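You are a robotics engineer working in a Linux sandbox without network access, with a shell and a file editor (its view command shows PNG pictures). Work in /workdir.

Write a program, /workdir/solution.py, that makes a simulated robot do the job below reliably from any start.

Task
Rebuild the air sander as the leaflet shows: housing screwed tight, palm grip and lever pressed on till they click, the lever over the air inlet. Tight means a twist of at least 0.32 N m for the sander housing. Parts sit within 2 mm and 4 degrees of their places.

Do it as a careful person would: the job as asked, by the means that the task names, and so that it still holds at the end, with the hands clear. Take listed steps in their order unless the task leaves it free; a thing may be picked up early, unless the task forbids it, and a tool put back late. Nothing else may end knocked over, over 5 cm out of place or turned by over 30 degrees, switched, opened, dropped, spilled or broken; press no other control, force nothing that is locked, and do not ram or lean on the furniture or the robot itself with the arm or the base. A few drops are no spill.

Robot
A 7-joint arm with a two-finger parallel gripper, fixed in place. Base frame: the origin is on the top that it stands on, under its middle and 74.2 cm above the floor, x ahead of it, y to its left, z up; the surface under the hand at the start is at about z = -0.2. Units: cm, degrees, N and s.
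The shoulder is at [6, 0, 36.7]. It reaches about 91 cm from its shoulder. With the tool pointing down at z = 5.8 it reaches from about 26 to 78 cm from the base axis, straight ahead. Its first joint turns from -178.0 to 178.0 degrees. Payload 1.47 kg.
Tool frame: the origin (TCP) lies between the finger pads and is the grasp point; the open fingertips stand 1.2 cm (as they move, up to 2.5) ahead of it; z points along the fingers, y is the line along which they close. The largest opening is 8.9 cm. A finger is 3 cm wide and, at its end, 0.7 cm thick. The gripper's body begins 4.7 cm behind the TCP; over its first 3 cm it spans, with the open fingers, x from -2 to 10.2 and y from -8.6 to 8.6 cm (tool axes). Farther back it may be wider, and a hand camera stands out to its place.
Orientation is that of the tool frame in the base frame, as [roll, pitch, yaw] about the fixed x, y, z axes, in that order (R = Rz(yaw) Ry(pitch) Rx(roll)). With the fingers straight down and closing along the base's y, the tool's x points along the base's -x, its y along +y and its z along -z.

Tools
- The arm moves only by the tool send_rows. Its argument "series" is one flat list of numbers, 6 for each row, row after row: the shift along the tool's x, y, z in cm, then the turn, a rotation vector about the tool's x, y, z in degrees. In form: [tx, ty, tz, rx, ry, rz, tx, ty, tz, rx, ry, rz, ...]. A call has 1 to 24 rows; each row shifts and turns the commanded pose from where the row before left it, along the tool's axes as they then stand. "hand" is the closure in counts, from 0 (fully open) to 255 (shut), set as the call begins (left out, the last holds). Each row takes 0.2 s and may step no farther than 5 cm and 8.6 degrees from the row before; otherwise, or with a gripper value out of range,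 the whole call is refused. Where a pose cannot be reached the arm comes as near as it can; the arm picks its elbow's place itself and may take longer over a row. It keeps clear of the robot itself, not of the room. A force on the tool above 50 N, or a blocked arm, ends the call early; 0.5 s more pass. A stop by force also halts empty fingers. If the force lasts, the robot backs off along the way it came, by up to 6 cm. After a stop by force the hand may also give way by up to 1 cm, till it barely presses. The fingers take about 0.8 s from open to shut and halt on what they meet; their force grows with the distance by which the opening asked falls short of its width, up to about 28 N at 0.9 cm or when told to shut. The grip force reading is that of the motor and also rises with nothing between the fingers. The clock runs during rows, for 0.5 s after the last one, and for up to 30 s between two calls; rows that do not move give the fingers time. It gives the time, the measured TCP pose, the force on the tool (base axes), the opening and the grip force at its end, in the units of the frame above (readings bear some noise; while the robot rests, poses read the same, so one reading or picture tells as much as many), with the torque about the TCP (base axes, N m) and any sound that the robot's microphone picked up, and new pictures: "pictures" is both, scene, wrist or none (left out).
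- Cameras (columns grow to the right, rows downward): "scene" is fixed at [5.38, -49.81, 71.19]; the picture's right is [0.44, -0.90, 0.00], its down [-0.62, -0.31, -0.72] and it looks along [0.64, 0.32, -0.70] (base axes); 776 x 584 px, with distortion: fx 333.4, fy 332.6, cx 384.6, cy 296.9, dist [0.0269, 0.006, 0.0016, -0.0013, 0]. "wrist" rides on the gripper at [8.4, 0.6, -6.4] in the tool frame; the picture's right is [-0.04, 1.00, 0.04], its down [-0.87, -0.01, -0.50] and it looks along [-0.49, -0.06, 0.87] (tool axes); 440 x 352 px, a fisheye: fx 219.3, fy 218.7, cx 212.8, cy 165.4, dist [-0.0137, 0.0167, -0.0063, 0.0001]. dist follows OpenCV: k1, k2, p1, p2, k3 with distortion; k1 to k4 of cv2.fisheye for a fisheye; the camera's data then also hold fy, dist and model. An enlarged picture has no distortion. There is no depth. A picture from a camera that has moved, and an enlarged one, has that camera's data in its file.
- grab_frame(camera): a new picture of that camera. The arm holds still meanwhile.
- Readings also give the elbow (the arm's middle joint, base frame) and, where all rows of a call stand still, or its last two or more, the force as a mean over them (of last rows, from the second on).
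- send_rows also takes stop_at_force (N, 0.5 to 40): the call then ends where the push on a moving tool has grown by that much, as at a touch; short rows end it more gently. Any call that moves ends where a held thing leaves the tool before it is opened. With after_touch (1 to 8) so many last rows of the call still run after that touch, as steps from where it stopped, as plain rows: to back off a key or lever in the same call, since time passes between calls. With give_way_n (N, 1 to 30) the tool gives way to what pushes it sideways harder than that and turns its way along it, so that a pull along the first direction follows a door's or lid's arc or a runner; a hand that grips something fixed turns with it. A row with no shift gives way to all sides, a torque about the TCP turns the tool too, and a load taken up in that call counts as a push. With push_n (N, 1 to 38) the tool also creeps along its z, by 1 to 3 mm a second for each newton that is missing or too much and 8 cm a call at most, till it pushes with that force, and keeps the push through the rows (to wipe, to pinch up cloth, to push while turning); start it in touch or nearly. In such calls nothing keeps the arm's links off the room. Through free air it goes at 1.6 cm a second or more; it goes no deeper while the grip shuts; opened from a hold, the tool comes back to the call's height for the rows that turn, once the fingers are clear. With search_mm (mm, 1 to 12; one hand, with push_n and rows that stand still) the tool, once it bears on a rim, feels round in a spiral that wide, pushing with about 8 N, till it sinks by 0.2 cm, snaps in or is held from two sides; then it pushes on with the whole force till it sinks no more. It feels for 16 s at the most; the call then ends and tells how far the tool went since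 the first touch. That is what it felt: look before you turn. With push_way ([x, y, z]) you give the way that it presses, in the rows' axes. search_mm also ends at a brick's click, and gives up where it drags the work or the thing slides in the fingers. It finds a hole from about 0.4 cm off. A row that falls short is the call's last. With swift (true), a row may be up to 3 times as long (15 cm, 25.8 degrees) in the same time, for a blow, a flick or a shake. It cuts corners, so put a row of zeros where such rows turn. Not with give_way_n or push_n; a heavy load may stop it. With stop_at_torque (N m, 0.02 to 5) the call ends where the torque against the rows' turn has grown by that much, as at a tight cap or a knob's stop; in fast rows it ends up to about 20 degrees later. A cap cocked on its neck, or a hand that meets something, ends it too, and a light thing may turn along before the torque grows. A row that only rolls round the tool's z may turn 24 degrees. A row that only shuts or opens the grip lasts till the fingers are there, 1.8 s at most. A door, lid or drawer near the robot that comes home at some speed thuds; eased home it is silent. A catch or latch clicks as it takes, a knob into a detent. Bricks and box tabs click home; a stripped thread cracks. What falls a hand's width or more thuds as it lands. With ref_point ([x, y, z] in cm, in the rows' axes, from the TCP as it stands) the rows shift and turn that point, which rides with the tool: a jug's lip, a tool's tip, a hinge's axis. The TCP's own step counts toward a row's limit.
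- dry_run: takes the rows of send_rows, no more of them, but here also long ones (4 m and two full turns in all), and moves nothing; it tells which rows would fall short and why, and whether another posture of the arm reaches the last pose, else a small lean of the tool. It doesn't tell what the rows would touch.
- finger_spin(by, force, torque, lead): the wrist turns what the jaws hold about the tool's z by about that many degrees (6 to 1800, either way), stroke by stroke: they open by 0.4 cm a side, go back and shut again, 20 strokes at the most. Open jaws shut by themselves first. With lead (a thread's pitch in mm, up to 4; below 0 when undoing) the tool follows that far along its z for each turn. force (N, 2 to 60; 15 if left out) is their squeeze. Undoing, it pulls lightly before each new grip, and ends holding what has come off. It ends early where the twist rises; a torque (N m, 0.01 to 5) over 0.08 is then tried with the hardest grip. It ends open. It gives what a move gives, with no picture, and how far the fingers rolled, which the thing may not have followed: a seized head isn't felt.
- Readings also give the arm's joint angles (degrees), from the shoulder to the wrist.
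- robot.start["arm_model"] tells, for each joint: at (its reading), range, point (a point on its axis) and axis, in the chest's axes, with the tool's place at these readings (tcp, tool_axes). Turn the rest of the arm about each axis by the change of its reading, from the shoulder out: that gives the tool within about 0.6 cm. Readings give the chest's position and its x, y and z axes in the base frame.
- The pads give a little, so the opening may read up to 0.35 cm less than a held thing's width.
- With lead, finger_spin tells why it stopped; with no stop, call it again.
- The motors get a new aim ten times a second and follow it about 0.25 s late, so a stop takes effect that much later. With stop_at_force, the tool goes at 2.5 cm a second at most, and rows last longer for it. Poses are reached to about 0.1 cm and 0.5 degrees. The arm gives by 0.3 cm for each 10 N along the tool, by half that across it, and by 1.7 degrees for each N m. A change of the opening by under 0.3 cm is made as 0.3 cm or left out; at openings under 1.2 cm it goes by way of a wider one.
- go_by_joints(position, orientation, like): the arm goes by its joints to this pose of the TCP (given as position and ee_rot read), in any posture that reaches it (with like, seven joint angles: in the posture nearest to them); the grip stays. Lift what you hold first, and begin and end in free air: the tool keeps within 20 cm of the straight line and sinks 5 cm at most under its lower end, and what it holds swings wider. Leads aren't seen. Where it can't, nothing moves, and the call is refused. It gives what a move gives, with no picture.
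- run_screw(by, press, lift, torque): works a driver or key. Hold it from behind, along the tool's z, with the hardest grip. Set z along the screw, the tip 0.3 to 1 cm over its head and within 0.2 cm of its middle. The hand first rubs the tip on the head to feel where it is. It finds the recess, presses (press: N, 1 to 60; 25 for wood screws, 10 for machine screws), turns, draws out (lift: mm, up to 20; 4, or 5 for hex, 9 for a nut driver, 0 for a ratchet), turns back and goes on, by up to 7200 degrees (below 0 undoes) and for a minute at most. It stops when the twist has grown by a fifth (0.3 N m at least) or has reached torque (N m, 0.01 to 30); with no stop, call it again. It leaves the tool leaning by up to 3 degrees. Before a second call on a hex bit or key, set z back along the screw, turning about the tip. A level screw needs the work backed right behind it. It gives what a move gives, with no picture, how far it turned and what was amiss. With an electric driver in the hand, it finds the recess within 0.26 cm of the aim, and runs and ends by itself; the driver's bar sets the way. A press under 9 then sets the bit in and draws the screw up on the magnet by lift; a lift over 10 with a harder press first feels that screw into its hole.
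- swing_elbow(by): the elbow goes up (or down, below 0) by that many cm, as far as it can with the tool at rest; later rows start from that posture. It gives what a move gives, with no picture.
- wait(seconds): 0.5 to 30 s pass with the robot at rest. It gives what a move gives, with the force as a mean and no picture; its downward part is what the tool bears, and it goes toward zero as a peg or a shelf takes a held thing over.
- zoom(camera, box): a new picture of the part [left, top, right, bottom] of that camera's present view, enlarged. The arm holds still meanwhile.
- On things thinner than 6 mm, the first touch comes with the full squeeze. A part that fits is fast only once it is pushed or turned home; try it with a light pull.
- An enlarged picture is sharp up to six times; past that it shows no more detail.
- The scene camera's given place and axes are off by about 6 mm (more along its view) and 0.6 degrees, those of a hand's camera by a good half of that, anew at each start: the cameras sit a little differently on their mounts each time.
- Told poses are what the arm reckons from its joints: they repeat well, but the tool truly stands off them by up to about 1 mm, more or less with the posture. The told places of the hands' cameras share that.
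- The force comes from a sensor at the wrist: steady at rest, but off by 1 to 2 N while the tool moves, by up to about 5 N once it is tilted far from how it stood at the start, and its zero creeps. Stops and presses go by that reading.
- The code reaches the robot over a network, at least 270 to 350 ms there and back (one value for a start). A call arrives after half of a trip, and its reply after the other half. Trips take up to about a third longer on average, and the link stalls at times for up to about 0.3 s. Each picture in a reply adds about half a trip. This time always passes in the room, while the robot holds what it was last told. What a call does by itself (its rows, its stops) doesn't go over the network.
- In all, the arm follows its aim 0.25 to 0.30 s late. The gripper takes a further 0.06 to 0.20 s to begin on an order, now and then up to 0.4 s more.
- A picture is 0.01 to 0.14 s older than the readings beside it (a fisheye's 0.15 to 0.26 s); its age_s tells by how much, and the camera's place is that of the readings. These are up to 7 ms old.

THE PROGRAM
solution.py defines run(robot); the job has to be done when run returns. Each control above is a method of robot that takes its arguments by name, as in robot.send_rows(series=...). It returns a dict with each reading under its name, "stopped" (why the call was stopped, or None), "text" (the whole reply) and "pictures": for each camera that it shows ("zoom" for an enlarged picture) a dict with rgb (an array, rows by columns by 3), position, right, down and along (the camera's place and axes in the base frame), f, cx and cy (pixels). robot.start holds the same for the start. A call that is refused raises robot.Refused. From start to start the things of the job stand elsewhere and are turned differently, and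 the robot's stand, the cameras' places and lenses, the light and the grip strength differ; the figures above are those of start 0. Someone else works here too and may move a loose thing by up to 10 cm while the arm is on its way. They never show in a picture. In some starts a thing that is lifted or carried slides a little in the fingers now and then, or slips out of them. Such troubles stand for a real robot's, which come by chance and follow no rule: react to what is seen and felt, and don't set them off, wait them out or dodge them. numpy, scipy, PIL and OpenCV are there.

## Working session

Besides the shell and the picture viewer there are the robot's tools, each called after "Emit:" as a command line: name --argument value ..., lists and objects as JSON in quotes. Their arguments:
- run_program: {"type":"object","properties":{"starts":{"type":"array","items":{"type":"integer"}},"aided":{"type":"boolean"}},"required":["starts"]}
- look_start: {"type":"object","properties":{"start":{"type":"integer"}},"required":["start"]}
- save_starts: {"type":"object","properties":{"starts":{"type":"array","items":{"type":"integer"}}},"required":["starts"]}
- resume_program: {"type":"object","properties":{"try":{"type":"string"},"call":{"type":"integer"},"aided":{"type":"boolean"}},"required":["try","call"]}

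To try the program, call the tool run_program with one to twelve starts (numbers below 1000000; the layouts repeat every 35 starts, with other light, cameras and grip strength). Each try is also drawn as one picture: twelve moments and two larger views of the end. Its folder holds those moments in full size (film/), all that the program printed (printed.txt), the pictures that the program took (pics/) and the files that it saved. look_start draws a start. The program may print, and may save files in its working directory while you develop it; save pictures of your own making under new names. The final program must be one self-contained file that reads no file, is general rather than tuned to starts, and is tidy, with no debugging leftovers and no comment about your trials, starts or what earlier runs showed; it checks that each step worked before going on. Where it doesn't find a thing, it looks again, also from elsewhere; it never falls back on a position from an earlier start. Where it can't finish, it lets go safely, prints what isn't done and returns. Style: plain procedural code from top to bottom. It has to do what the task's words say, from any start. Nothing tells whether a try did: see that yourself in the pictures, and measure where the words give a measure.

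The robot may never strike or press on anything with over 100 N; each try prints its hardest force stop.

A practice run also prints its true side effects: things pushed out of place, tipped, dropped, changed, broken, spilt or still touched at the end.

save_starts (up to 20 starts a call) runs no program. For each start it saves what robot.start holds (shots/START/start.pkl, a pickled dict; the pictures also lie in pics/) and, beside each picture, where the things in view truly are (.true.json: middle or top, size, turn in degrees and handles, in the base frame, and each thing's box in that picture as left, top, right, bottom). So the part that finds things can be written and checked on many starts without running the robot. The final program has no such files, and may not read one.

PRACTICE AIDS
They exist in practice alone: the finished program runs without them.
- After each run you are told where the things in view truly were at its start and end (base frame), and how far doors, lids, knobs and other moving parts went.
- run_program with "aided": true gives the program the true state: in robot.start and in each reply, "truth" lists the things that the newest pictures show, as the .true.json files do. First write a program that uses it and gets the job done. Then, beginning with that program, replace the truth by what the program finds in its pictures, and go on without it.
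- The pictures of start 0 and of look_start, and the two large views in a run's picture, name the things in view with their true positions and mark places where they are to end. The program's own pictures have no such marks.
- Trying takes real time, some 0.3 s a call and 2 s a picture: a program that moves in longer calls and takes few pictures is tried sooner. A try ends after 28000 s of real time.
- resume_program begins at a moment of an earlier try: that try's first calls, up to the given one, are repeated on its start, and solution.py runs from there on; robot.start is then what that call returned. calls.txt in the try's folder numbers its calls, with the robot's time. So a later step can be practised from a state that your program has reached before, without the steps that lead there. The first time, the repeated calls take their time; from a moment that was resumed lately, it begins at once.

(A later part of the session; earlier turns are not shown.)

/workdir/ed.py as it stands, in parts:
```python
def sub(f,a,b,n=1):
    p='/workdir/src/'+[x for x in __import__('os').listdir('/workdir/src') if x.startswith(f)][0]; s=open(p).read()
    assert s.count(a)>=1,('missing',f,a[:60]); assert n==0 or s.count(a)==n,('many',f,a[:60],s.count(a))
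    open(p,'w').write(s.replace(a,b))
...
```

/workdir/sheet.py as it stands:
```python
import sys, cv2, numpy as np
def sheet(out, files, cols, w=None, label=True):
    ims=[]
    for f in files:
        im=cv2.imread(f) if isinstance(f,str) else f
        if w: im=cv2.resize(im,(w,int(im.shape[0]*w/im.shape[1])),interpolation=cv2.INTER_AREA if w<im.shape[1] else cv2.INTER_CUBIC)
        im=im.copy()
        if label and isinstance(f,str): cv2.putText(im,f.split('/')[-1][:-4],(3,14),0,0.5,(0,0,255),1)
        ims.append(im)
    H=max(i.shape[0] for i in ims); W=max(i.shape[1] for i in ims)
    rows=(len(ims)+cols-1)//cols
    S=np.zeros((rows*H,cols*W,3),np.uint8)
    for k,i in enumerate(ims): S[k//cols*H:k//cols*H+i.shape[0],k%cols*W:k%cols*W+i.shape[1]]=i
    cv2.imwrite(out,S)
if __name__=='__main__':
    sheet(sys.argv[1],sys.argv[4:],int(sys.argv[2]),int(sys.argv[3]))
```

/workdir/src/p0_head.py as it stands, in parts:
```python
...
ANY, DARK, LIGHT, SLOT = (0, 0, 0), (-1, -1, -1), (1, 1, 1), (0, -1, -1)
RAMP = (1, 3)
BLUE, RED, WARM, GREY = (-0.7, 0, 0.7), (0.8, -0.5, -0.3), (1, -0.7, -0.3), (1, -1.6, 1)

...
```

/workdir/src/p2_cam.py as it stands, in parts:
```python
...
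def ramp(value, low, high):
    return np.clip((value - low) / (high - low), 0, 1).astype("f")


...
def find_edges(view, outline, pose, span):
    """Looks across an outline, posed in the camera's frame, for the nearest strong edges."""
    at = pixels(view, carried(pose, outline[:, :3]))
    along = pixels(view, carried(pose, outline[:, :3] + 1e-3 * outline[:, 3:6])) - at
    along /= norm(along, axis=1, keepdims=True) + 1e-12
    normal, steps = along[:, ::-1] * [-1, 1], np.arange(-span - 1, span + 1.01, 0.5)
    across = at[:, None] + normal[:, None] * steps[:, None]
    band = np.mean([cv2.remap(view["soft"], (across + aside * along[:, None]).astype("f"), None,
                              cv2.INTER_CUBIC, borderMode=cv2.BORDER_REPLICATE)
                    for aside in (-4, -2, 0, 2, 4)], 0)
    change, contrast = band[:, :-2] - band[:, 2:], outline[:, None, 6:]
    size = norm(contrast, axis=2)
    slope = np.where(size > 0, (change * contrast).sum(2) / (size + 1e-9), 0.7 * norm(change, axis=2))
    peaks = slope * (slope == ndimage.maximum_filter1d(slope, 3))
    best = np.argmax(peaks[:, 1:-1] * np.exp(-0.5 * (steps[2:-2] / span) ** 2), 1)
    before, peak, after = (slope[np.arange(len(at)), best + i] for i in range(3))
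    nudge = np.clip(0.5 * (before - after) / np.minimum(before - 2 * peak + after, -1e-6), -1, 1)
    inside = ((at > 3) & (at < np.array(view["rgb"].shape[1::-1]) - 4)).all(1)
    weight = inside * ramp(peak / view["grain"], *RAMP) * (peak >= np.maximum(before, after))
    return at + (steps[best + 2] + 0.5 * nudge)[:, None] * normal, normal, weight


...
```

```bash
cd /workdir && cat src/p5*.py
```

```text
# ---------------------------------------------------------------- picking up and putting down

def width_of(name):
    return 2 * PARTS[name].radius * world["scale"]


def opening_for(width):
    return min(width + 1.2, WIDEST)


def holding(width):
    return abs(arm["width"] - width) < max(0.2, 0.25 * width)


def grasp_at(point, heading, tilt, roll, width):
    """The tool pose with the low end of the pads at a point, or as near as the table allows."""
    tip = fingertip(width)
    pose = shift(*point) @ pointing_down(heading, tilt, roll) @ shift(np.clip(tilt / 20, -1, 1), 0, 0.5 - tip)
    ends = [(x, y * (width / 2 + 1.3), tip) for x in (-1.5, 1.5) for y in (-1, 1)]
    return above(pose, max(0, world["table"] + 0.15 - carried(pose, ends)[:, 2].min()))


def best_of(poses, costs, opening, skip):
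    """The index of the tool pose with the least cost and room to spare, or None."""
    gaps = room_at(poses, opening, skip)
    costs = np.where(gaps > 0.15, costs - 60 * np.minimum(gaps, 1.2), np.inf)
    return None if np.isinf(costs.min()) else costs.argmin()


def look_again(name, pose):
    """The pose of a part from where the hand hovers, or None if it is no longer there."""
    view = part_view(name, pose)
    if lean(pose) > 45 or name == "holder":
        shown = covered(view, carried(sized(pose), corners(name)[:24]))
        share = colours(view)[PARTS[name].colour][shown].sum() / max(shown.sum(), 1)
        log("again", name, share)  #D
        return pose if share > 0.6 else None
    found, now = measure(name, [view], pose, (0.2, 0.2, 0.003, 0.05, 0.05, 5), spans=(12, 7, 4, 2))
    log("again", name, found, (now - pose)[:3, 3], lean(now))  #D
    if found < 0.4 or norm((now - pose)[:3, 3]) > 0.5:
        return None
    return shift(*(now - pose)[:2, 3], 0) @ pose


def pick_up(name, pose, grasp, opening):
    """Grips a part and lifts it. Gives its pose in the tool's frame, or None."""
    set_opening(WIDEST)
    if not travel(above(grasp, HOVER)):
        log("EV noway")  #D
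        return None
    now = look_again(name, pose)
    if now is None:
        log("EV gone")  #D
        return None
    way = (now - pose + grasp - arm["pose"])[:3, 3]
    slide(way * [1, 1, 0.2], hand=counts(opening))
    if not rise(0.8 * way[2], 0.4, stop_at_force=4):
        rise(0.15)
    if arm["pose"][2, 3] - grasp[2, 3] < 1.3:
        send(np.zeros((4, 6)), hand=255)
    else:
        opening = 0
    held = inv(arm["pose"]) @ now
    gripped = 0.1 < arm["width"] < opening
    if gripped and rise(1.2, 0.4) and rise(HOVER - 1.2, 1.2) and arm["width"] > 0.1:
        world["blocks"].pop(name, None)
        arm["load"] = [np.c_[carried(sized(held), corners(name)), np.full(len(corners(name)), 0.3)]]
        return held
    log("EV nogrip")  #D
    let_go()
    rise(grasp[2, 3] + HOVER - arm["aim"][2, 3])
    return None


def let_go(room=1.2):
    send(np.zeros((4, 6)), hand=counts(arm["width"] + room))
    arm["load"] = []


def free_places(name, stance):
    """Poses on the table for a part that rests as in stance, the handiest first."""
    middle = middle_of(name, stance) * [1, 1, 0]
    inland = ndimage.distance_transform_edt(hull_of(lumps(world["bare"])[0])) * ROOM_CELL > 10
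    spots = world["floor"][::3, ::3][(inland & (abs(reach(world["floor"]) - 46) < 22))[::3, ::3]]
    turns = np.repeat([np.arange(-180, 180, 22.5)], len(spots), 0).ravel()
    poses = np.tile([spin("z", turn) @ shift(*-middle) @ stance for turn in turns[:16]], (len(spots), 1, 1))
    poses[:, :2, 3] += np.repeat(spots[:, :2], 16, 0)
    points = (sized(poses) @ np.c_[corners(name), np.ones(len(corners(name)))].T)[:, :3].swapaxes(1, 2)
    cost = 0.2 * norm(points.mean(1) - middle, axis=1) + 0.005 * abs(turns)
    cost += (abs(reach(points) - 46) - 19).clip(0).max(1)
    gaps = distance_to_things(points * [1, 1, 0], [name]).min(1)
    cost += (3.5 - gaps).clip(0)
    cost += (14 - distance_to_things(points.mean(1) + [0, 0, 15], [name])).clip(0)
    cost[gaps < 1] = np.inf
    return poses[np.argsort(cost)[:320]]


def set_down(name, held, places, later=()):
    """Puts the held part at the first of some places with room for that, and for a later grasp."""
    opening = opening_for(arm["width"])
    gaps = room_at(places @ inv(held), opening)
    for grasps in later:
        gaps = np.minimum(gaps, np.max([room_at(places @ grasp, opening) for grasp in grasps], 0))
    for place in places[np.argsort(-np.minimum(gaps, 1.5), kind="stable")[:3]]:
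        if arm["width"] > 0.1 and travel(above(place @ inv(held), HOVER)):
            break
    if arm["width"] > 0.1:
        lowest = carried(sized(arm["pose"] @ held), corners(name))[:, 2].min()
        rise(world["table"] - lowest - 0.4, 0.25, stop_at_force=3)
    remember(name, arm["pose"] @ held)
    let_go()
    slide(HOVER * (np.array([0, 0, 0.5]) - arm["aim"][:3, 2]), 1.5)


def loose_grasps(name, pose):
    """Kinds of grasp for moving a part as it lies: their width, tool poses, and what each costs."""
    point = carried(sized(pose), {"housing": [0, 0, 2.1], "lever": [SOCKET, 0, 0]}.get(name, [0, 0, 0.5]))
    width, tilts = width_of(name), (0, 10, -10, 20, -20, 30, -30, 40, 45, 50, 60)
    along = direction(pose[:3, 0 if PARTS[name].length else 2])
    if PARTS[name].length or lean(pose) > 45:
        ways = [(along + back + askew, tilt, roll, abs(tilt) + 2 * abs(askew) + 2 * abs(roll))
                for back in (0, 180) for askew in (0, 15, -15, 30, -30, 45, -45) for tilt in tilts
                for roll in ((0,) if PARTS[name].length else (0, 15, -15, 30, -30))]
    else:
        ways = [(bearing(point) + turn, tilt, 0, abs(tilt) + 0.1 * abs(turn))
                for turn in range(-165, 180, 15) for tilt in tilts]
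    deeper = shift(0, 0, 0.6 * (name == "housing"))
    yield width, np.array([grasp_at(point, *way[:3], width) @ deeper for way in ways]), np.array(ways)[:, 3]
    if name == "housing" and lean(pose) > 45:
        # End to end, with the fingertips short of the stud.
        point, width = carried(sized(pose), [0, 0, 3.25]), 6.5 * world["scale"]
        ways = [(along + side + askew, tilt, 0, abs(tilt) + 2 * abs(askew))
                for side in (90, -90) for askew in (0, 10, -10) for tilt in tilts]
        short = shift(0, 0, -1.2 - fingertip(width))
        yield width, shift(*point) @ [pointing_down(*way[:3]) for way in ways] @ short, np.array(ways)[:, 3]


def move_part(name, pose, places, later=()):
    """Lifts a part as it lies and puts it down elsewhere. False if there is no way to grip it."""
    for width, grasps, costs in loose_grasps(name, pose):
        costs += 70 * (room_at(places[0] @ inv(pose) @ grasps, opening_for(width), [name]) < 0.15)
        for opening in (opening_for(width + 1.4), opening_for(width)):
            best = best_of(grasps, costs, opening, [name])
            if best is not None:
                log("move", name, "cost", costs[best], "opening", opening)  #D
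                held = pick_up(name, pose, grasps[best], opening)
                if held is not None:
                    set_down(name, held, places, later)
                return True
    return False


def stand_housing(pose):
    """Stands the lying housing on its open end, or first lays it where the hand has room for that."""
    toward_mouth, width = direction(-pose[:3, 2]), width_of("housing")
    point = carried(sized(pose), [0, 0, 2.4]) - [0, 0, 0.5]
    grasps = [grasp_at(point, toward_mouth, 50, 0, width), grasp_at(point, toward_mouth + 180, -35, 0, width)]
    best = best_of(grasps, np.array([0, 50]), width + 1.8, ["housing"])
    if best is None:
        return move_part("housing", pose, free_places("housing", pose), [inv(pose) @ grasps])
    held = pick_up("housing", pose, grasps[best], width + 1.8)
    if held is not None:
        top = inv(on_shaft(0)) @ working_grasps("housing", on_shaft(0))[:2]
        set_down("housing", held, free_places("housing", shift(*point[:2], world["table"])), [top])
    return True


def key_point(name, pose):
    """The point of a part's underside that has to find its seat."""
    return carried(sized(pose), [SOCKET * (name == "lever"), 0, 0])


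def working_grasps(name, pose):
    """The upright grasps with which a part can be put in its place."""
    turns = {"lever": (0, 180), "vane": (0,), "housing": (180, 0, 155, -155, 25, -25)}
    height = SEATS[name].hold * world["scale"] + fingertip(width_of(name))
    return np.array([shift(*key_point(name, pose) + [0, 0, height]) @ pointing_down(heading_of(pose) + turn)
                     @ shift(-1.05 * (name == "vane"), 0, 0) for turn in turns.get(name, range(0, 360, 15))])


def plan_transfer(name, poses, homes):
    """The best part pose, grasp and home among the given ones, or None if none is in reach."""
    width, skip = opening_for(width_of(name)), [name, "holder"][:1 + (name == "vane")]
    wanted = bearing(world["foot"]) + 90 * (name == "housing")
    options = [(pose, grasp) for pose in poses for grasp in working_grasps(name, pose)]
    ends = [min(homes, key=lambda home: abs(wrap(heading_of(home @ inv(pose) @ grasp) - wanted)))
            for pose, grasp in options]
    tools = [end @ inv(levelled(pose)) @ grasp for end, (pose, grasp) in zip(ends, options)]
    grasps = np.array(options)[:, 1]
    costs = 0.2 * abs(wrap(heading_of(grasps) - bearing(grasps[:, :3, 3])))
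    costs += 100 * (name == "housing") * abs(np.sin(np.radians(heading_of(grasps) - heading_of(poses[0]))))
    costs[room_at(tools, width, ["fixture"]) < 0.15] = np.inf
    best = best_of(grasps, costs, width, skip)
    return None if best is None else (*options[best], ends[best], tools[best])


def levelled(pose):
    return shift(*pose[:3, 3]) @ spin("z", heading_of(pose))
```

```bash
cd /workdir && cat src/p6*.py src/dev.py
```

```text
# ---------------------------------------------------------------- putting parts on the work

def height_of(point):
    """The nominal height of a point over the table."""
    return (point[2] - world["table"]) / world["scale"]


def sink_to(point, height, step, force):
    """Lowers the tool till a point of its frame is at a nominal height, or till it touches."""
    way = (height - height_of(carried(arm["pose"], point))) * world["scale"]
    rise(way, step, stop_at_force=force)
    return height_of(carried(arm["pose"], point))


def line_up(point, target):
    """Brings a point of the tool's frame down to a target, taking out the arm's lag on the way."""
    for height, gain in ((0.9, 1), (0.45, 0.7), (0, 0.7)):
        miss = target + [0, 0, height] - carried(arm["pose"], point)
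        if not slide(miss * [gain, gain, 1], 0.5, stop_at_force=5):
            break
    log("lined up", 10 * (target - carried(arm["pose"], point)))  #D


def check_hold(name, held):
    """Measures how the part sits between the fingers. None if it does not sit fit to be put in."""
    pose = levelled(arm["pose"] @ shift(0, -key_point(name, held)[1], 0) @ held)
    if PARTS[name].length:
        pose = pose @ spin("z", -wrap(heading_of(pose) - heading_of(arm["pose"]), 180))
    found, now = measure(name, [part_view(name, pose)], pose, (0.1, 0.1, 0.05, 0.5, 0.5, 10))
    log("in hand", name, found, "d", np.round(10 * (inv(arm["pose"]) @ (now - pose))[:3, 3], 1), "axis",  #D
        np.degrees((inv(arm["pose"]) @ now)[:2, 2]).round(1), _err(name, now))  #D
    if name in ("vane", "housing"):
        return inv(arm["pose"]) @ pose
    return inv(arm["pose"]) @ now if found > 0.35 and lean(now) < 4 else None


def insert(name, held, home):
    """Lowers the held part onto the work and feels around if it catches. True if it went in."""
    seat, key = SEATS[name], key_point(name, held)
    target = np.r_[key_point(name, home)[:2], on_shaft(seat.meets + 0.3)[2, 3]]
    for aside in FEELING:
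        line_up(key, target + arm["aim"][:3, :2] @ aside)
        height = sink_to(key, seat.entered - 0.25, 0.2, 4)
        if height > seat.entered and holding(width_of(name)):
            send(np.zeros((2, 6)), push_n=8, search_mm=4)
            log("EV feel", round(height, 2))  #D
            height = height_of(carried(arm["pose"], key))
        if height < seat.entered:
            height = sink_to(key, seat.home - 0.1, 0.25, 7 if "bearing" in name else 3)
        log("insert", name, height, aside)  #D
        if height < seat.entered or not holding(width_of(name)):
            return holding(width_of(name))
        rise(target[2] + 1.3 - carried(arm["pose"], key)[2], 1)
    return False


def bring(name, poses, homes):
    """Takes a part from one of its poses to one of its homes, and lets go there.

    True if it went in, False if not, and None if there is no upright grasp for it.
    """
    plan = plan_transfer(name, poses, homes)
    if plan is None:
        return None
    pose, grasp, home, tool = plan
    held = pick_up(name, pose, grasp, opening_for(width_of(name)))
    if held is None:
        return False
    hover = above(tool, (max(SEATS[name].meets, SHAFT_TOP) - SEATS[name].home) * world["scale"] + 2)
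    sits = check_hold(name, held) if travel(hover) and holding(width_of(name)) else None
    done = sits is not None and insert(name, sits, home)
    if done or arm["width"] < 0.1:
        let_go(0.6 if name == "vane" else 1.0)
    rise(max(0.5, hover[2, 3] - arm["aim"][2, 3]))
    if arm["load"]:
        log("EV aside")  #D
        set_down(name, held, free_places(name, levelled(pose)))
    return done


def put_on(name, homes):
    """Finds a part, makes it handy where need be, and puts it on the work."""
    for _ in range(8):
        pose = locate(name)
        if pose is None:
            return False
        if lean(pose) > 45:
            possible = stand_housing(pose)
        else:
            done = bring(name, [pose], homes) if lean(pose) < 6 else None
            if done:
                world["loose"].discard(name)
                return True
            possible = done is False or move_part(name, pose, free_places(name, pose))
        if not possible:
            return False
    return False


def clicked():
    return "snap" in arm["heard"] or "click" in arm["heard"]


def press(name, force, heading=None):
    """Pushes a part with the fingertips till it clicks, or bears that force at home.

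    Gives by how much its top then stands proud.
    """
    seat = SEATS[name]
    top, tip = seat.home + PARTS[name].height, [0, 0, fingertip(seat.astride)]
    start = on_shaft(max(top + 0.6, SHAFT_TOP + 0.9))
    heading = bearing(world["foot"]) if heading is None else heading
    if not travel(above(start, tip[2] + 1.3) @ pointing_down(heading), ["fixture"]):
        return np.inf
    set_opening(seat.astride)
    line_up(tip, start[:3, 3])
    arm["heard"] = ""
    proud = sink_to(tip, top - 0.6, 0.25, 3) - top
    for _ in range(32):
        log("press", name, proud, arm["force"])  #D
        if clicked() or proud < -0.4 or arm["force"][2] > (force if proud < 0.12 else 37):
            break
        slide([*0.015 * arm["force"][:2], -0.3], 0.15)
        proud = height_of(carried(arm["pose"], tip)) - top
    rise(start[2, 3] + tip[2] + 1.5 - arm["aim"][2, 3], 1)
    return proud


def fit_disc(name, force, headings=range(0, 360, 10)):
    """Puts a round part on the shaft and makes sure that it is home."""
    for _ in range(3):
        if not put_on(name, [on_shaft(SEATS[name].home, heading) for heading in headings]):
            return False
        proud = press(name, force)
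        log("RESULT", name, proud, arm["heard"])  #D
        if proud > -0.4:
            return proud < 0.5
    return False


def redness(view, pose, point):
    """How red a view is around a nominal point of a part."""
    return tones(sample(view, carried(sized(pose), table_grid(point, 0.1, 0.05))))[0].mean()


def rotor_slots():
    """The directions of the rotor's empty slots, seen from above; None if it cannot be made out."""
    rotor = on_shaft(SEATS["rotor"].home)
    if not look_down_on(middle_of("rotor", rotor), 18):
        return None
    view = part_view("rotor", rotor)
    found, rotor = measure("rotor", [view], rotor, (0.05, 0.05, 0.003, 0.05, 0.05, 20), range(0, 72, 9),
                           (9, 5, 3, 2))
    slots = np.arange(0, 360, 72)
    red = np.array([redness(view, rotor @ spin("z", slot), [1.12, 0, 1.79]) for slot in slots])
    log("slots", found, heading_of(rotor), 10 * (rotor - on_shaft(5.28))[:3, 3], red)  #D
    return heading_of(rotor) + slots[red < 0.25] if found > 0.4 else None


def standing_vanes(holder):
    """The poses of the vanes in the holder, each both ways round."""
    poses = []
    for along in np.arange(-2, 3) * VANE_PITCH:
        if all(redness(view, holder, [along, 0, 2.08]) > redness(view, holder, [along, 1.4, 1]) + 0.15
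               for view in world["views"]):
            foot = shift(*carried(sized(holder), [along, 0, 0.29]))
            poses += [foot @ spin("z", heading_of(holder) + turn) for turn in (90, -90)]
    log("vanes", len(poses) // 2)  #D
    return poses


def fit_vanes():
    """Fills the rotor's five slots."""
    for _ in range(16):
        slots = rotor_slots()
        if slots is None or not len(slots):
            return slots is not None
        homes = [on_shaft(SEATS["vane"].home, slot + 180) @ shift(-1.11 * world["scale"], 0, 0)
                 for slot in slots]
        holder = locate("holder")
        poses = [] if holder is None else standing_vanes(holder)
        if not poses:
            return False
        if bring("vane", poses, homes) is None:
            world.setdefault("holder's place", holder)
            grasps = [inv(holder) @ working_grasps("vane", pose)[0] for pose in poses]
            if not move_part("holder", holder, free_places("holder", holder), [grasps[:2], grasps[-2:]]):
                return False
    return False


def return_holder():
    """Puts the holder back if it had to be moved into reach."""
    place = world.get("holder's place")
    for _ in range(0 if place is None else 3):
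        pose = locate("holder")
        if pose is None:
            return False
        askew = wrap(heading_of(pose) - heading_of(place), 180)
        if norm((pose - place)[:3, 3]) < 2.5 and abs(askew) < 15:
            return True
        move_part("holder", pose, np.array([shift(*place[:3, 3]) @ spin("z", heading_of(pose) - askew)]))
    return place is None


def turn_housing(height):
    """Grips the housing, turns it by up to half a turn and lets go. Gives the greatest twist felt."""
    hover = above(working_grasps("housing", on_shaft(height, bearing(world["foot"]) - 90))[0], 2.8)
    if not swing(hover, postures([hover])[0]):
        return None
    if not slide((above(hover, -2.8) - arm["pose"])[:3, 3], 0.5, stop_at_force=8):
        return None
    idle = arm["twist"]
    send(np.zeros((3, 6)), hand=255)
    tightening = send([[0, 0, 0, 0, 0, 7.5]] * 24, push_n=4, stop_at_torque=0.15)["stopped"]
    twist = arm["twist"] - idle
    for _ in range(18):
        if not (tightening or twist > 0.12) or twist > AMPLY_TIGHT:
            break
        send([[0, 0, 0, 0, 0, 2], np.zeros(6)])
        twist = max(twist, arm["twist"] - idle)
    turned = (heading_of(hover) - heading_of(arm["pose"]) + 20) % 360 - 20
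    log("stroke", turned, twist, tightening)  #D
    let_go()
    rise(2.8)
    send([[0, 0, 0, 0, 0, -turned / 12]] * 12)
    return twist


def screw_housing():
    """Puts the housing over the motor and turns it till it is tight and down."""
    if not put_on("housing", [on_shaft(SEATS["housing"].home, turn) for turn in range(0, 360, 2)]):
        return False
    block_fixture(6, 11.5)
    for stroke in range(14):
        twist = turn_housing(max(3.85 - 0.075 * stroke, SEATS["housing"].home))
        if twist is None or twist > 0.15:
            break
    rise(5)
    proud = press("housing", -5)
    log("RESULT housing", proud, twist)  #D
    return twist is not None and twist > TIGHT and abs(proud) < 0.2


def fit_palm_grip():
    return fit_disc("palm grip", 37)


def inlet_heading():
    """The direction of the fitted housing's inlet, or None if it cannot be made out."""
    housing = on_shaft(SEATS["housing"].home)
    if not look_down_on(middle_of("housing", housing), 26):
        return None
    view = part_view("housing", housing)
    ring = carried(sized(housing), circle(3.4, 4.8, count=360)[None, :, :3])
    rough = ndimage.gaussian_filter1d(tones(sample(view, ring))[0][0], 9, mode="wrap").argmax()
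    found, housing = measure("housing", [view], housing, (0.05, 0.05, 0.01, 0.1, 0.1, 5), [rough], (6, 4, 2))
    log("inlet", found, rough, heading_of(housing), _err("housing", housing))  #D
    return heading_of(housing) if found > 0.35 else None


def fit_lever():
    """Presses the lever on with its thin end over the inlet."""
    inlet = inlet_heading()
    if inlet is None:
        return False
    if not put_on("lever", [on_shaft(SEATS["lever"].home, inlet) @ shift(-SOCKET * world["scale"], 0, 0)]):
        return False
    proud = press("lever", 37, bearing(world["foot"]) + wrap(inlet - bearing(world["foot"]), 180))
    log("RESULT lever", proud, arm["heard"])  #D
    return abs(proud) < 0.3


# ---------------------------------------------------------------- the job

def get_ready(robot):
    """Finds and measures the fixture, the parts and what stands around them."""
    start = robot.start
    arm.update(robot=robot, model=start["arm_model"], chest=start["chest position"], heard="", load=[])
    arm["shoulder"] = np.add(arm["chest"], arm["model"]["point"][0])
    note(start)
    arm["lens"] = as_view(start["pictures"]["wrist"])
    arm.update(aim=arm["pose"], camera=inv(arm["pose"]) @ arm["lens"]["told"])
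    stand = [(0, 4, 0, 14.3, 17.3, 0, 10), (*arm["shoulder"][:2], 0, 0, 0, 6.5, 43)]
    world.clear()
    world.update(mount=np.eye(4), table=0.0, scale=1.05, blocks={"stand": stand}, parts={},
                 loose=set(PARTS) - {"vane"})
    rise(max(0, 42 - arm["aim"][2, 3]), 4)
    slide(carried(spin("z", bearing(arm["aim"][:3, 3])), [max(0, 42 - reach(arm["aim"][:3, 3])), 0, 0]), 4)
    world["foot"] = find_fixture(start["pictures"]["scene"])
    if world["foot"] is None:
        return False
    wide, close = survey(world["foot"])
    block_fixture(4, 10)
    map_room(wide)
    if not measure_fixture(world["foot"]) or not touch_shaft():
        return False
    map_room(wide)
    block_fixture(2.7, SHAFT_TOP)
    block_plate(close[-1][0])
    take_stock(close)
    return True


def run(robot):
    steps = [
        ("finding the fixture", lambda: get_ready(robot)),
        ("large bearing", lambda: fit_disc("large bearing", 28)),
        ("lower end plate", lambda: fit_disc("lower plate", -5)),
        ("rotor", lambda: fit_disc("rotor", -5, bearing(world["foot"]) + np.arange(36, 360, 72))),
        ("cylinder", lambda: fit_disc("cylinder", -5)),
        ("vanes", fit_vanes),
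        ("upper end plate", lambda: fit_disc("upper plate", -5)),
        ("small bearing", lambda: fit_disc("small bearing", 28)),
        ("housing", screw_housing),
        ("palm grip", fit_palm_grip),
        ("lever", fit_lever),
        ("putting the vane holder back", return_holder),
    ]
    for number, (name, step) in enumerate(steps):
        log("=====", name); arm["tag"] = name  #D
        if not step():
            print("Not done:", ", ".join(name for name, _ in steps[number:]))
            break
    else:
        print("The sander is rebuilt.")
    if "scale" in world and world["foot"] is not None:
        look_down_on(world["foot"], SURVEY_DISTANCE)
        _final()  #D




# ---- dev harness
import pickle as _pk, time as _tm, traceback as _tb
_L=[]; _N=[0]
np.set_printoptions(suppress=True,linewidth=200,precision=3)
def _f(a):
    if isinstance(a,(float,np.floating)): return f'{a:.3f}'
    return str(a)
def log(*a):
    with open('log.txt','a') as f: print(*[_f(x) for x in a],file=f)
_SK=('time_s','position','ee_rot','ft_force','torque','width','finger_force','joint angles','elbow','chest position','chest axes','mean force',"joints allow a turn about the tool's z of")
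class _Spy:
    def __init__(s,r): s.r=r; s.start=r.start; s.Refused=r.Refused
    def __getattr__(s,n):
        def call(**k):
            _N[0]+=1
            try: r=getattr(s.r,n)(**k)
            except s.r.Refused as e: log(f'#{_N[0]} REFUSED',n,k,e); raise
            if r.get('pictures'):
                for c,p in r['pictures'].items():
                    p['i']=len(_L); p=dict(p); p['jpg']=cv2.imencode('.png',p.pop('rgb'))[1]
                    p.update(truth=r.get('truth'),pose=arm.get('pose'),width=arm.get('width'),tag=arm.get('tag',''),call=_N[0],mount=world.get('mount'),scale=world.get('scale'),table=world.get('table'),foot=world.get('foot')); _L.append(p); arm['truth']=r.get('truth')
                log(f'#{_N[0]} pic {len(_L)-1}',n,arm.get('tag',''))
            elif 'position' in r:
                ex=' | '.join(l for l in r['text'].split('\n') if l.split(':')[0] not in _SK).replace("stops so far: 1, the hardest at 50 N","").replace("the force on the tool changed by as much as was asked; the commanded pose now lies on the row's line, as far along as the tool got",'TOUCH')
                log(f"#{_N[0]} {r['time_s']}",n[:4],r['position'],'F',r['ft_force'],'Tz',r['torque'][2],'w',r['width'],np.round(r['joint angles']).astype(int) if n[0]=='g' else {a:b for a,b in k.items() if a not in('series','seconds')} or '',ex)
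            return r
        return call
_TN={'lower plate':'lower end plate','upper plate':'upper end plate','rotor':'slotted rotor','cylinder':'motor cylinder','vane':'rotor vane','holder':'vane holder','housing':'sander housing','lever':'throttle lever'}
def _fit(views,name,guess,best):
    import sys
    for v in views: _L[v['i']].setdefault('fits',[]).append((name,sys._getframe(2).f_code.co_name,guess,*best))
def _err(name,pose):
    T=[t for t in arm.get('truth') or [] if t['name']==_TN.get(name,name)]
    if not T: return ''
    m=middle_of(name,pose); t=min(T,key=lambda t:norm(m-t['centre']))
    if name=='housing': m=carried(sized(pose),[1.62,0,3.78])
    return f"TRUE err {np.round(10*(m-t['centre']),1)} yaw {wrap(heading_of(pose)-t['yaw'],{'rotor':72,'vane':180,'holder':180}.get(name,360)):.0f} tilt {t['tilt']}"
def _final():
    arm['tag']='final'; close_view(on_shaft(8)[:3,3],9)
_run=run
def run(robot):
    try: _run(_Spy(robot))
    except BaseException: log(_tb.format_exc()); raise
    finally:
        log('cpu',_tm.process_time()); _pk.dump((_L,{k:v for k,v in world.items() if k!='room'},{k:v for k,v in arm.items() if k in('model','chest','shoulder','camera')}),open('log.pkl','wb'))
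```

```bash
cd /workdir; ls dev runs | head -150; cat ed.py build.py lg.sh; cat dev/off.py
```

```text
dev:
base0.py
cal.py
cal11.npy
cal46.npy
layouts.py
off.py
refs.py
res.py
scales.npy
show.py
stat.py
sum.py
t1.py
t10.py
t11.py
t12.py
t13.py
t14.py
t15.py
t16.py
t17.py
t2.py
t20.py
t21.py
t22.py
t23.py
t24.py
t25.py
t26.py
t27.py
t28.py
t29.py
t3.py
t30.py
t31.py
t4.py
t5.py
t6.py
t7.py
t8.py
t9.py
vis0.py
x_common.py

runs:
003_start2
004_start2
005_start11
006_start11
008_start11
008_start46
009_start11
010_start11
011_start11
012_start11
013_start11
014_start11
015_start11
016_start11
017_start11
018_start11
019_start11
020_start11
021_start11
022_start11
023_start105
023_start116
024_start140
024_start144
024_start150
024_start152
024_start154
024_start157
024_start159
024_start161
024_start166
024_start167
024_start170
024_start171
025_start177
025_start209
026_start177
026_start209
027_start210
027_start211
027_start213
027_start214
027_start215
027_start216
027_start217
027_start218
027_start219
027_start220
028_start220
029_start219
030_start219
031_start214
032_start221
032_start222
032_start223
032_start224
032_start225
032_start226
032_start227
032_start228
032_start229
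032_start230
032_start231
032_start232
def sub(f,a,b,n=1):
    p='/workdir/src/'+[x for x in __import__('os').listdir('/workdir/src') if x.startswith(f)][0]; s=open(p).read()
    assert s.count(a)>=1,('missing',f,a[:60]); assert n==0 or s.count(a)==n,('many',f,a[:60],s.count(a))
    open(p,'w').write(s.replace(a,b))
def fn(f,name,text):
    import re
    p='/workdir/src/'+[x for x in __import__('os').listdir('/workdir/src') if x.startswith(f)][0]; s=open(p).read()
    a=s.index(f'\ndef {name}(')+1; m=re.search(r'\n\n\n',s[a:]); b=a+m.end()
    open(p,'w').write(s[:a]+(text.strip('\n')+'\n\n\n' if text else '')+s[b:])
import sys,re
# usage: build.py dev|final part...
mode=sys.argv[1]; parts=sys.argv[2:]
import glob
if not parts: parts=sorted(glob.glob('src/p*.py'))
s=''.join(open(p).read() for p in parts)
if mode=='final': s=''.join(l for l in s.splitlines(True) if not l.rstrip().endswith('#D')).rstrip()+'\n'
else: s+=open('src/dev.py').read()
open('solution.py','w').write(s); compile(s,'solution.py','exec'); print(len(s.splitlines()),'lines')
#!/bin/bash
# lg.sh start [grep pattern]
d=$(ls -d runs/*_start$1 | tail -1); echo $d
if [ -n "$2" ]; then grep -E "$2" $d/log.txt | cut -c1-${W:-170}; else grep -vE '^#|^travel|^vane |^press|^spot' $d/log.txt | cut -c1-${W:-170}; fi
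import sys,glob,pickle
sys.path.insert(0,'/workdir')
from sheet import sheet
for _p in sorted(glob.glob('/workdir/src/p*.py')): exec(compile(open(_p).read(),_p,'exec'))
np.set_printoptions(suppress=True,linewidth=200,precision=3)
def log(*a):
    if VERB[0]: print(*[f'{x:.3f}' if isinstance(x,float) else x for x in a])
VERB=[1]
def load(d,tags=None):
    d=sorted(glob.glob(f'/workdir/runs/*{d}'))[-1]
    L,w,a=pickle.load(open(d+'/log.pkl','rb')); world.clear(); world.update(w); arm.update(a); out=[]
    for i,p in enumerate(L):
        if tags and not any(p['tag'].startswith(t) for t in tags): continue
        p['rgb']=cv2.imdecode(p.pop('jpg'),1); p['i']=i; out.append(as_view(p))
    return out
def bgr(v): return v['rgb'][:,:,::-1].copy()
def lab(im,t):
    im=np.ascontiguousarray(im); cv2.putText(im,str(t),(3,18),0,0.6,(255,255,255),3); cv2.putText(im,str(t),(3,18),0,0.6,(0,0,200),1); return im
def draw(v,pts,k=1,im=None,ok=None):
    if im is None: im=cv2.resize(bgr(v),None,fx=k,fy=k,interpolation=cv2.INTER_CUBIC)
    for i,u in enumerate((pixels(v,pts)+.5)*k-.5):
        cv2.circle(im,(int(round(u[0])),int(round(u[1]))),1,(255,0,255) if ok is None or ok[i] else (255,255,0),-1)
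    return im
TN={'lower plate':'lower end plate','upper plate':'upper end plate','rotor':'slotted rotor','cylinder':'motor cylinder','vane':'rotor vane','holder':'vane holder','housing':'sander housing','lever':'throttle lever'}
def drawfit(v,n,P,k=1):
    o=outline(n,carried(inv(P),eye(v)[:3,3])); C=sized(inv(eye(v))@P); at,nr,w=find_edges(v,o,C,2)
    g=((pixels(v,carried(C,o[:,:3]))-at)*nr).sum(1)
    return draw(v,carried(C,o[:,:3]),k,ok=(w>.2)&(abs(g)<1.5))
def _fit(*a): pass
def _err(*a): return ''
def loadw(d):
    L=load(d); W=[v for v in L if v.get('model')=='fisheye' and v['tag'].startswith('finding')]
    arm['lens']=W[0]; map_room(W[-7:]); return L
```

```bash
cd /workdir && cat dev/cal.py dev/t20.py dev/t31.py dev/res.py dev/sum.py dev/show.py; df -h . | tail -1
```

```text
# gathers recorded groups of views per part
exec(open('dev/off.py').read())
import os
def groups(pats=('02[5-7]','029','03?')):
    G={}
    for d in sorted(sum([glob.glob(f'runs/{p}_*') for p in pats],[])):
        if not os.path.exists(d+'/log.pkl'): continue
        L=load(os.path.basename(d)); cur=None
        for v in L:
            for n,who,g,f,P in v.get('fits',[])[-1:]:
                v['eye']=v['told']@v['mount']; v['who']=who; v['d']=d[5:]; v['guess']=g; v['f0']=f; v['P0']=P
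                if who=='inspect' and cur and cur['n']==n and cur['views'][-1]['i']==v['i']-1 and len(cur['views'])==1 and cur['who']=='inspect': cur['views'].append(v)
                else: cur=dict(n=n,who=who,views=[v]); G.setdefault(n,[]).append(cur)
    return G
def setw(v): world.update(mount=v['mount'],scale=v['scale'],table=v['table'],foot=v['foot'])
def truth(n,v,P):
    T=[t for t in v['truth'] or [] if t['name']==TN.get(n,n)]
    if not T: return None
    return min(T,key=lambda t:norm(P[:3,3]-t['centre']))
exec(open('dev/off.py').read())
import re,os,time
VERB[0]=0
for d in sorted(glob.glob('runs/02[4-7]_*')):
    if not os.path.exists(d+'/log.txt'): continue
    T=open(d+'/log.txt').read()
    g=re.findall(r'^fixture \[(.*?)\]',T,re.M); f=re.search(r'^fine \[(.*?)\] (\S+)',T,re.M)
    if not f: continue
    pre=T[:T.index('\ncoarse')]; ids=[int(x) for x in re.findall(r'pic (\d+) zoom',pre)][7:]
    L=load(os.path.basename(d),['finding']); V=[v for v in L if v['i'] in ids]
    if not V: continue
    guess=np.array(g[-1].split(),float)-[0,0,.7]
    world.update(mount=np.eye(4),table=0.,scale=1.05)
    steep=[v for v in V if norm((v['told'][:3,3]-guess)[:2])<3]; sl=[v for v in V if norm((v['told'][:3,3]-guess)[:2])>=3]
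    R=[]; log=lambda *a:R.append(a)
    ok=fit_fixture(steep,sl,guess)
    print(d[5:],len(steep),len(sl),'coarse gap %.1f'%R[0][2],'found %.2f (was %s)'%(R[1][2],f[2]),np.abs(R[1][1]-np.array(f[1].split(),float)).round(2))
exec(open('dev/cal.py').read())
G=groups(('032',)); VERB[0]=0; rng=np.random.default_rng(0)
print(np.percentile([g['views'][0]['grain'] for g in G['rotor']],[0,25,50,75,100]))
for n in G:
  for who in ('inspect','check_hold','rotor_slots'):
    o=[]
    for RAMP in ((1,3),(1.5,4),(2.2,5)):
        R=[]
        for g in [g for g in G[n] if g['who']==who and g['views'][0]['f0']>.5 and (truth(n,g['views'][0],g['views'][0]['P0']) or {'tilt':0})['tilt']<5][::1+(n in('vane','holder','lever'))*2][:25]:
            v=g['views'][0]; setw(v); P=v['P0']; t=truth(n,v,P)
            if who=='rotor_slots' and t: P=shift(*P[:3,3])@spin('z',t['yaw'])
            f,_=measure(n,g['views'],P,(.1,.1,.03,.3,.3,10),spans=(5,3,2))
            f2,_=measure(n,g['views'],P@(spin('z',36) if n=='rotor' else shift(.6,.5,0)@spin('z',50)),(.01,.01,.01,.1,.1,.5),spans=(3,2))
            R.append([100*f,100*f2])
        if R: R=np.array(R); o.append('%d/%d null %d/%d'%(np.median(R[:,0]),R[:,0].min(),np.median(R[:,1]),R[:,1].max()))
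    if o: print(n.ljust(13),who[:5],' | '.join(o))
# res.py TRY bodyfile [nodev]: builds a solution.py for resume_program, with the world of that try
import sys,glob,base64,zlib,pickle,subprocess
exec(open('dev/off.py').read())
VERB[0]=0
L=loadw(sys.argv[1]); lens={k:v for k,v in arm['lens'].items() if k in('model','dist','f','fy','cx','cy','told')}; lens['rgb']=np.zeros((352,440,3),'u1')
w=dict(world); w['room']=(np.minimum(w['room'],15)*4).round().astype('i1'); w.pop('views',0); w['floor']=w['floor'][66,66]
blob=base64.b64encode(zlib.compress(pickle.dumps((w,{k:arm[k] for k in('model','chest','shoulder','camera')},lens)),9)).decode()
subprocess.run(['python3','build.py','dev']); s=open('solution.py').read()
body=open(sys.argv[2]).read()
s=s.replace('_run=run\n',f'''def _run(robot):
    import base64,zlib
    w,a,lens=_pk.loads(zlib.decompress(base64.b64decode("{blob}")))
    world.update(w); world['room']=w['room']/4.; world['floor']=table_grid(w['floor'],66,ROOM_CELL); arm.update(a,lens=lens,robot=robot,heard='',load=[],tag='res')
    note(robot.start); arm['aim']=arm['pose']
'''+''.join('    '+l for l in body.splitlines(True)))
open('solution.py','w').write(s); compile(s,'s','exec'); print(len(s))
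import sys,glob,re
# one block per try of a run: compact event list
for d in sorted(glob.glob(f'/workdir/runs/{sys.argv[1]}_*')):
    s=int(d.split('start')[1]); out=[]; ins=0
    try: lines=open(d+'/log.txt').read().splitlines()
    except OSError: continue
    for i,l in enumerate(lines):
        w=l.split()
        if l.startswith('====='): out.append('|'+''.join(x[0] for x in w[1:]).upper())
        elif l.startswith('insert'):
            if l.endswith('(0, 0)'): out.append('i')
            else: out[-1]+='+'
        elif l.startswith('move '): out.append('mv'+w[w.index('cost')+1].split('.')[0])
        elif l.startswith('RESULT'): m=re.search(r'(-?\d+\.\d+|inf)(.*)',l); out.append(f'={float(m[1]):.2f}'+m[2].replace(':','').rstrip())
        elif 'left the tool' in l: out.append('SLIP'+w[0])
        elif 'REFUSED' in l: out.append('REF'+w[0])
        elif 'passed its limit' in l: out.append('F50'+w[0])
        elif 'heard' in l and 'snap' not in l: out.append('heard'+l.split('heard')[1][:12]+w[0])
        elif l.startswith('EV '): out.append(l[3:])
        elif l.startswith('Traceback'): out.append('CRASH '+[x for x in lines[i:] if x.strip()][-2])
    p=open(d+'/printed.txt').read().strip().split(',')[0]
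    print(s,f'L{s%35}',p,' '.join(out).replace('|FTF ','').replace(' |','|'))
exec(open('dev/off.py').read())
# show.py start sel [cols width]; sel: a-b,c or fit:<caller> or name:<part>
L=load('start'+sys.argv[1]); sel=sys.argv[2]; ims=[]
if ':' in sel:
    k,w=sel.split(':'); V=[v for v in L if any(f[{'name':0,'fit':1}[k]]==w for f in v.get('fits',[]))]
else:
    V=[]
    for s in sel.split(','):
        if s.startswith('last'): V+=L[-int(s[4:]):]
        else: a=[int(x) for x in s.split('-')]; V+=L[a[0]:a[-1]+1]
for v in V:
    im=bgr(v)
    for n,who,g,f,P in v.get('fits',[]):
        v['rgb']=im[:,:,::-1]; im=drawfit(v,n,P)
    ims.append(lab(im,f"{v['i']} {v['tag']} "+' '.join(f"{f[3]:.2f}" for f in v.get('fits',[]))))
sheet('v/a.png',ims,int(sys.argv[3]) if len(sys.argv)>3 else 5,int(sys.argv[4]) if len(sys.argv)>4 else 320)
/dev/vda        252G  3.8G   78G   5% /
```

```bash
cd /workdir && python3 - <<'E'
from ed import *
sub('p0','RAMP = (1, 3)\n','')
sub('p2','ramp(peak / view["grain"], *RAMP)','ramp(peak / view["grain"], 2.2, 5)')
E
sed -i "s#runs/02\[4-7\]_\*#runs/0[23][24-7]_*#" dev/t20.py; python3 dev/t20.py 2>&1 | cut -c1-150
```

```text
025_start177 5 3 coarse gap 0.5 found 0.86 (was 0.859) [0.   0.   0.01 0.   0.   0.   0.   0.   0.  ]
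025_start209 5 3 coarse gap 0.7 found 0.91 (was 0.914) [0.   0.   0.   0.01 0.   0.   0.   0.   0.  ]
026_start177 5 3 coarse gap 0.7 found 0.82 (was 0.798) [0.01 0.02 0.03 0.07 0.03 0.   0.   0.   0.  ]
026_start209 5 3 coarse gap 0.5 found 0.91 (was 0.901) [0.   0.   0.01 0.01 0.01 0.   0.   0.   0.  ]
027_start210 5 3 coarse gap 0.5 found 0.86 (was 0.853) [0.   0.   0.01 0.   0.   0.   0.   0.   0.  ]
027_start211 5 3 coarse gap 0.6 found 0.86 (was 0.850) [0. 0. 0. 0. 0. 0. 0. 0. 0.]
027_start213 5 3 coarse gap 0.6 found 0.82 (was 0.815) [0.   0.   0.   0.   0.01 0.   0.   0.   0.  ]
027_start214 5 3 coarse gap 0.4 found 0.87 (was 0.866) [0.   0.   0.01 0.   0.   0.   0.   0.   0.  ]
027_start215 5 3 coarse gap 0.5 found 0.85 (was 0.853) [0.   0.   0.   0.   0.01 0.   0.   0.   0.  ]
027_start216 5 3 coarse gap 0.5 found 0.88 (was 0.870) [0. 0. 0. 0. 0. 0. 0. 0. 0.]
027_start217 5 3 coarse gap 0.5 found 0.91 (was 0.892) [0. 0. 0. 0. 0. 0. 0. 0. 0.]
027_start218 5 3 coarse gap 0.7 found 0.80 (was 0.534) [0.03 0.   0.28 3.06 5.67 0.03 0.08 0.39 0.02]
027_start219 5 3 coarse gap 0.4 found 0.85 (was 0.837) [0.   0.   0.01 0.02 0.01 0.   0.   0.   0.  ]
027_start220 5 3 coarse gap 0.9 found 0.75 (was 0.762) [0.02 0.02 0.08 0.04 0.04 0.   0.   0.02 0.  ]
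032_start221 5 3 coarse gap 0.6 found 0.84 (was 0.848) [0. 0. 0. 0. 0. 0. 0. 0. 0.]
032_start222 5 3 coarse gap 0.5 found 0.87 (was 0.873) [0.   0.   0.   0.01 0.   0.   0.   0.   0.  ]
032_start223 5 3 coarse gap 0.6 found 0.87 (was 0.876) [0. 0. 0. 0. 0. 0. 0. 0. 0.]
032_start224 5 3 coarse gap 0.6 found 0.83 (was 0.834) [0. 0. 0. 0. 0. 0. 0. 0. 0.]
032_start225 5 3 coarse gap 0.4 found 0.88 (was 0.873) [0. 0. 0. 0. 0. 0. 0. 0. 0.]
032_start226 5 3 coarse gap 0.6 found 0.85 (was 0.843) [0. 0. 0. 0. 0. 0. 0. 0. 0.]
032_start227 5 3 coarse gap 0.5 found 0.87 (was 0.873) [0. 0. 0. 0. 0. 0. 0. 0. 0.]
032_start228 5 3 coarse gap 0.4 found 0.86 (was 0.860) [0.   0.   0.01 0.01 0.01 0.   0.   0.   0.  ]
032_start229 5 3 coarse gap 0.9 found 0.87 (was 0.869) [0.   0.   0.   0.   0.01 0.   0.   0.   0.  ]
032_start230 5 3 coarse gap 0.6 found 0.87 (was 0.860) [0. 0. 0. 0. 0. 0. 0. 0. 0.]
032_start231 5 3 coarse gap 1.3 found 0.69 (was 0.702) [0.   0.   0.01 0.01 0.01 0.   0.   0.   0.  ]
032_start232 5 3 coarse gap 0.6 found 0.81 (was 0.817) [0.01 0.   0.02 0.01 0.   0.   0.   0.   0.  ]
```

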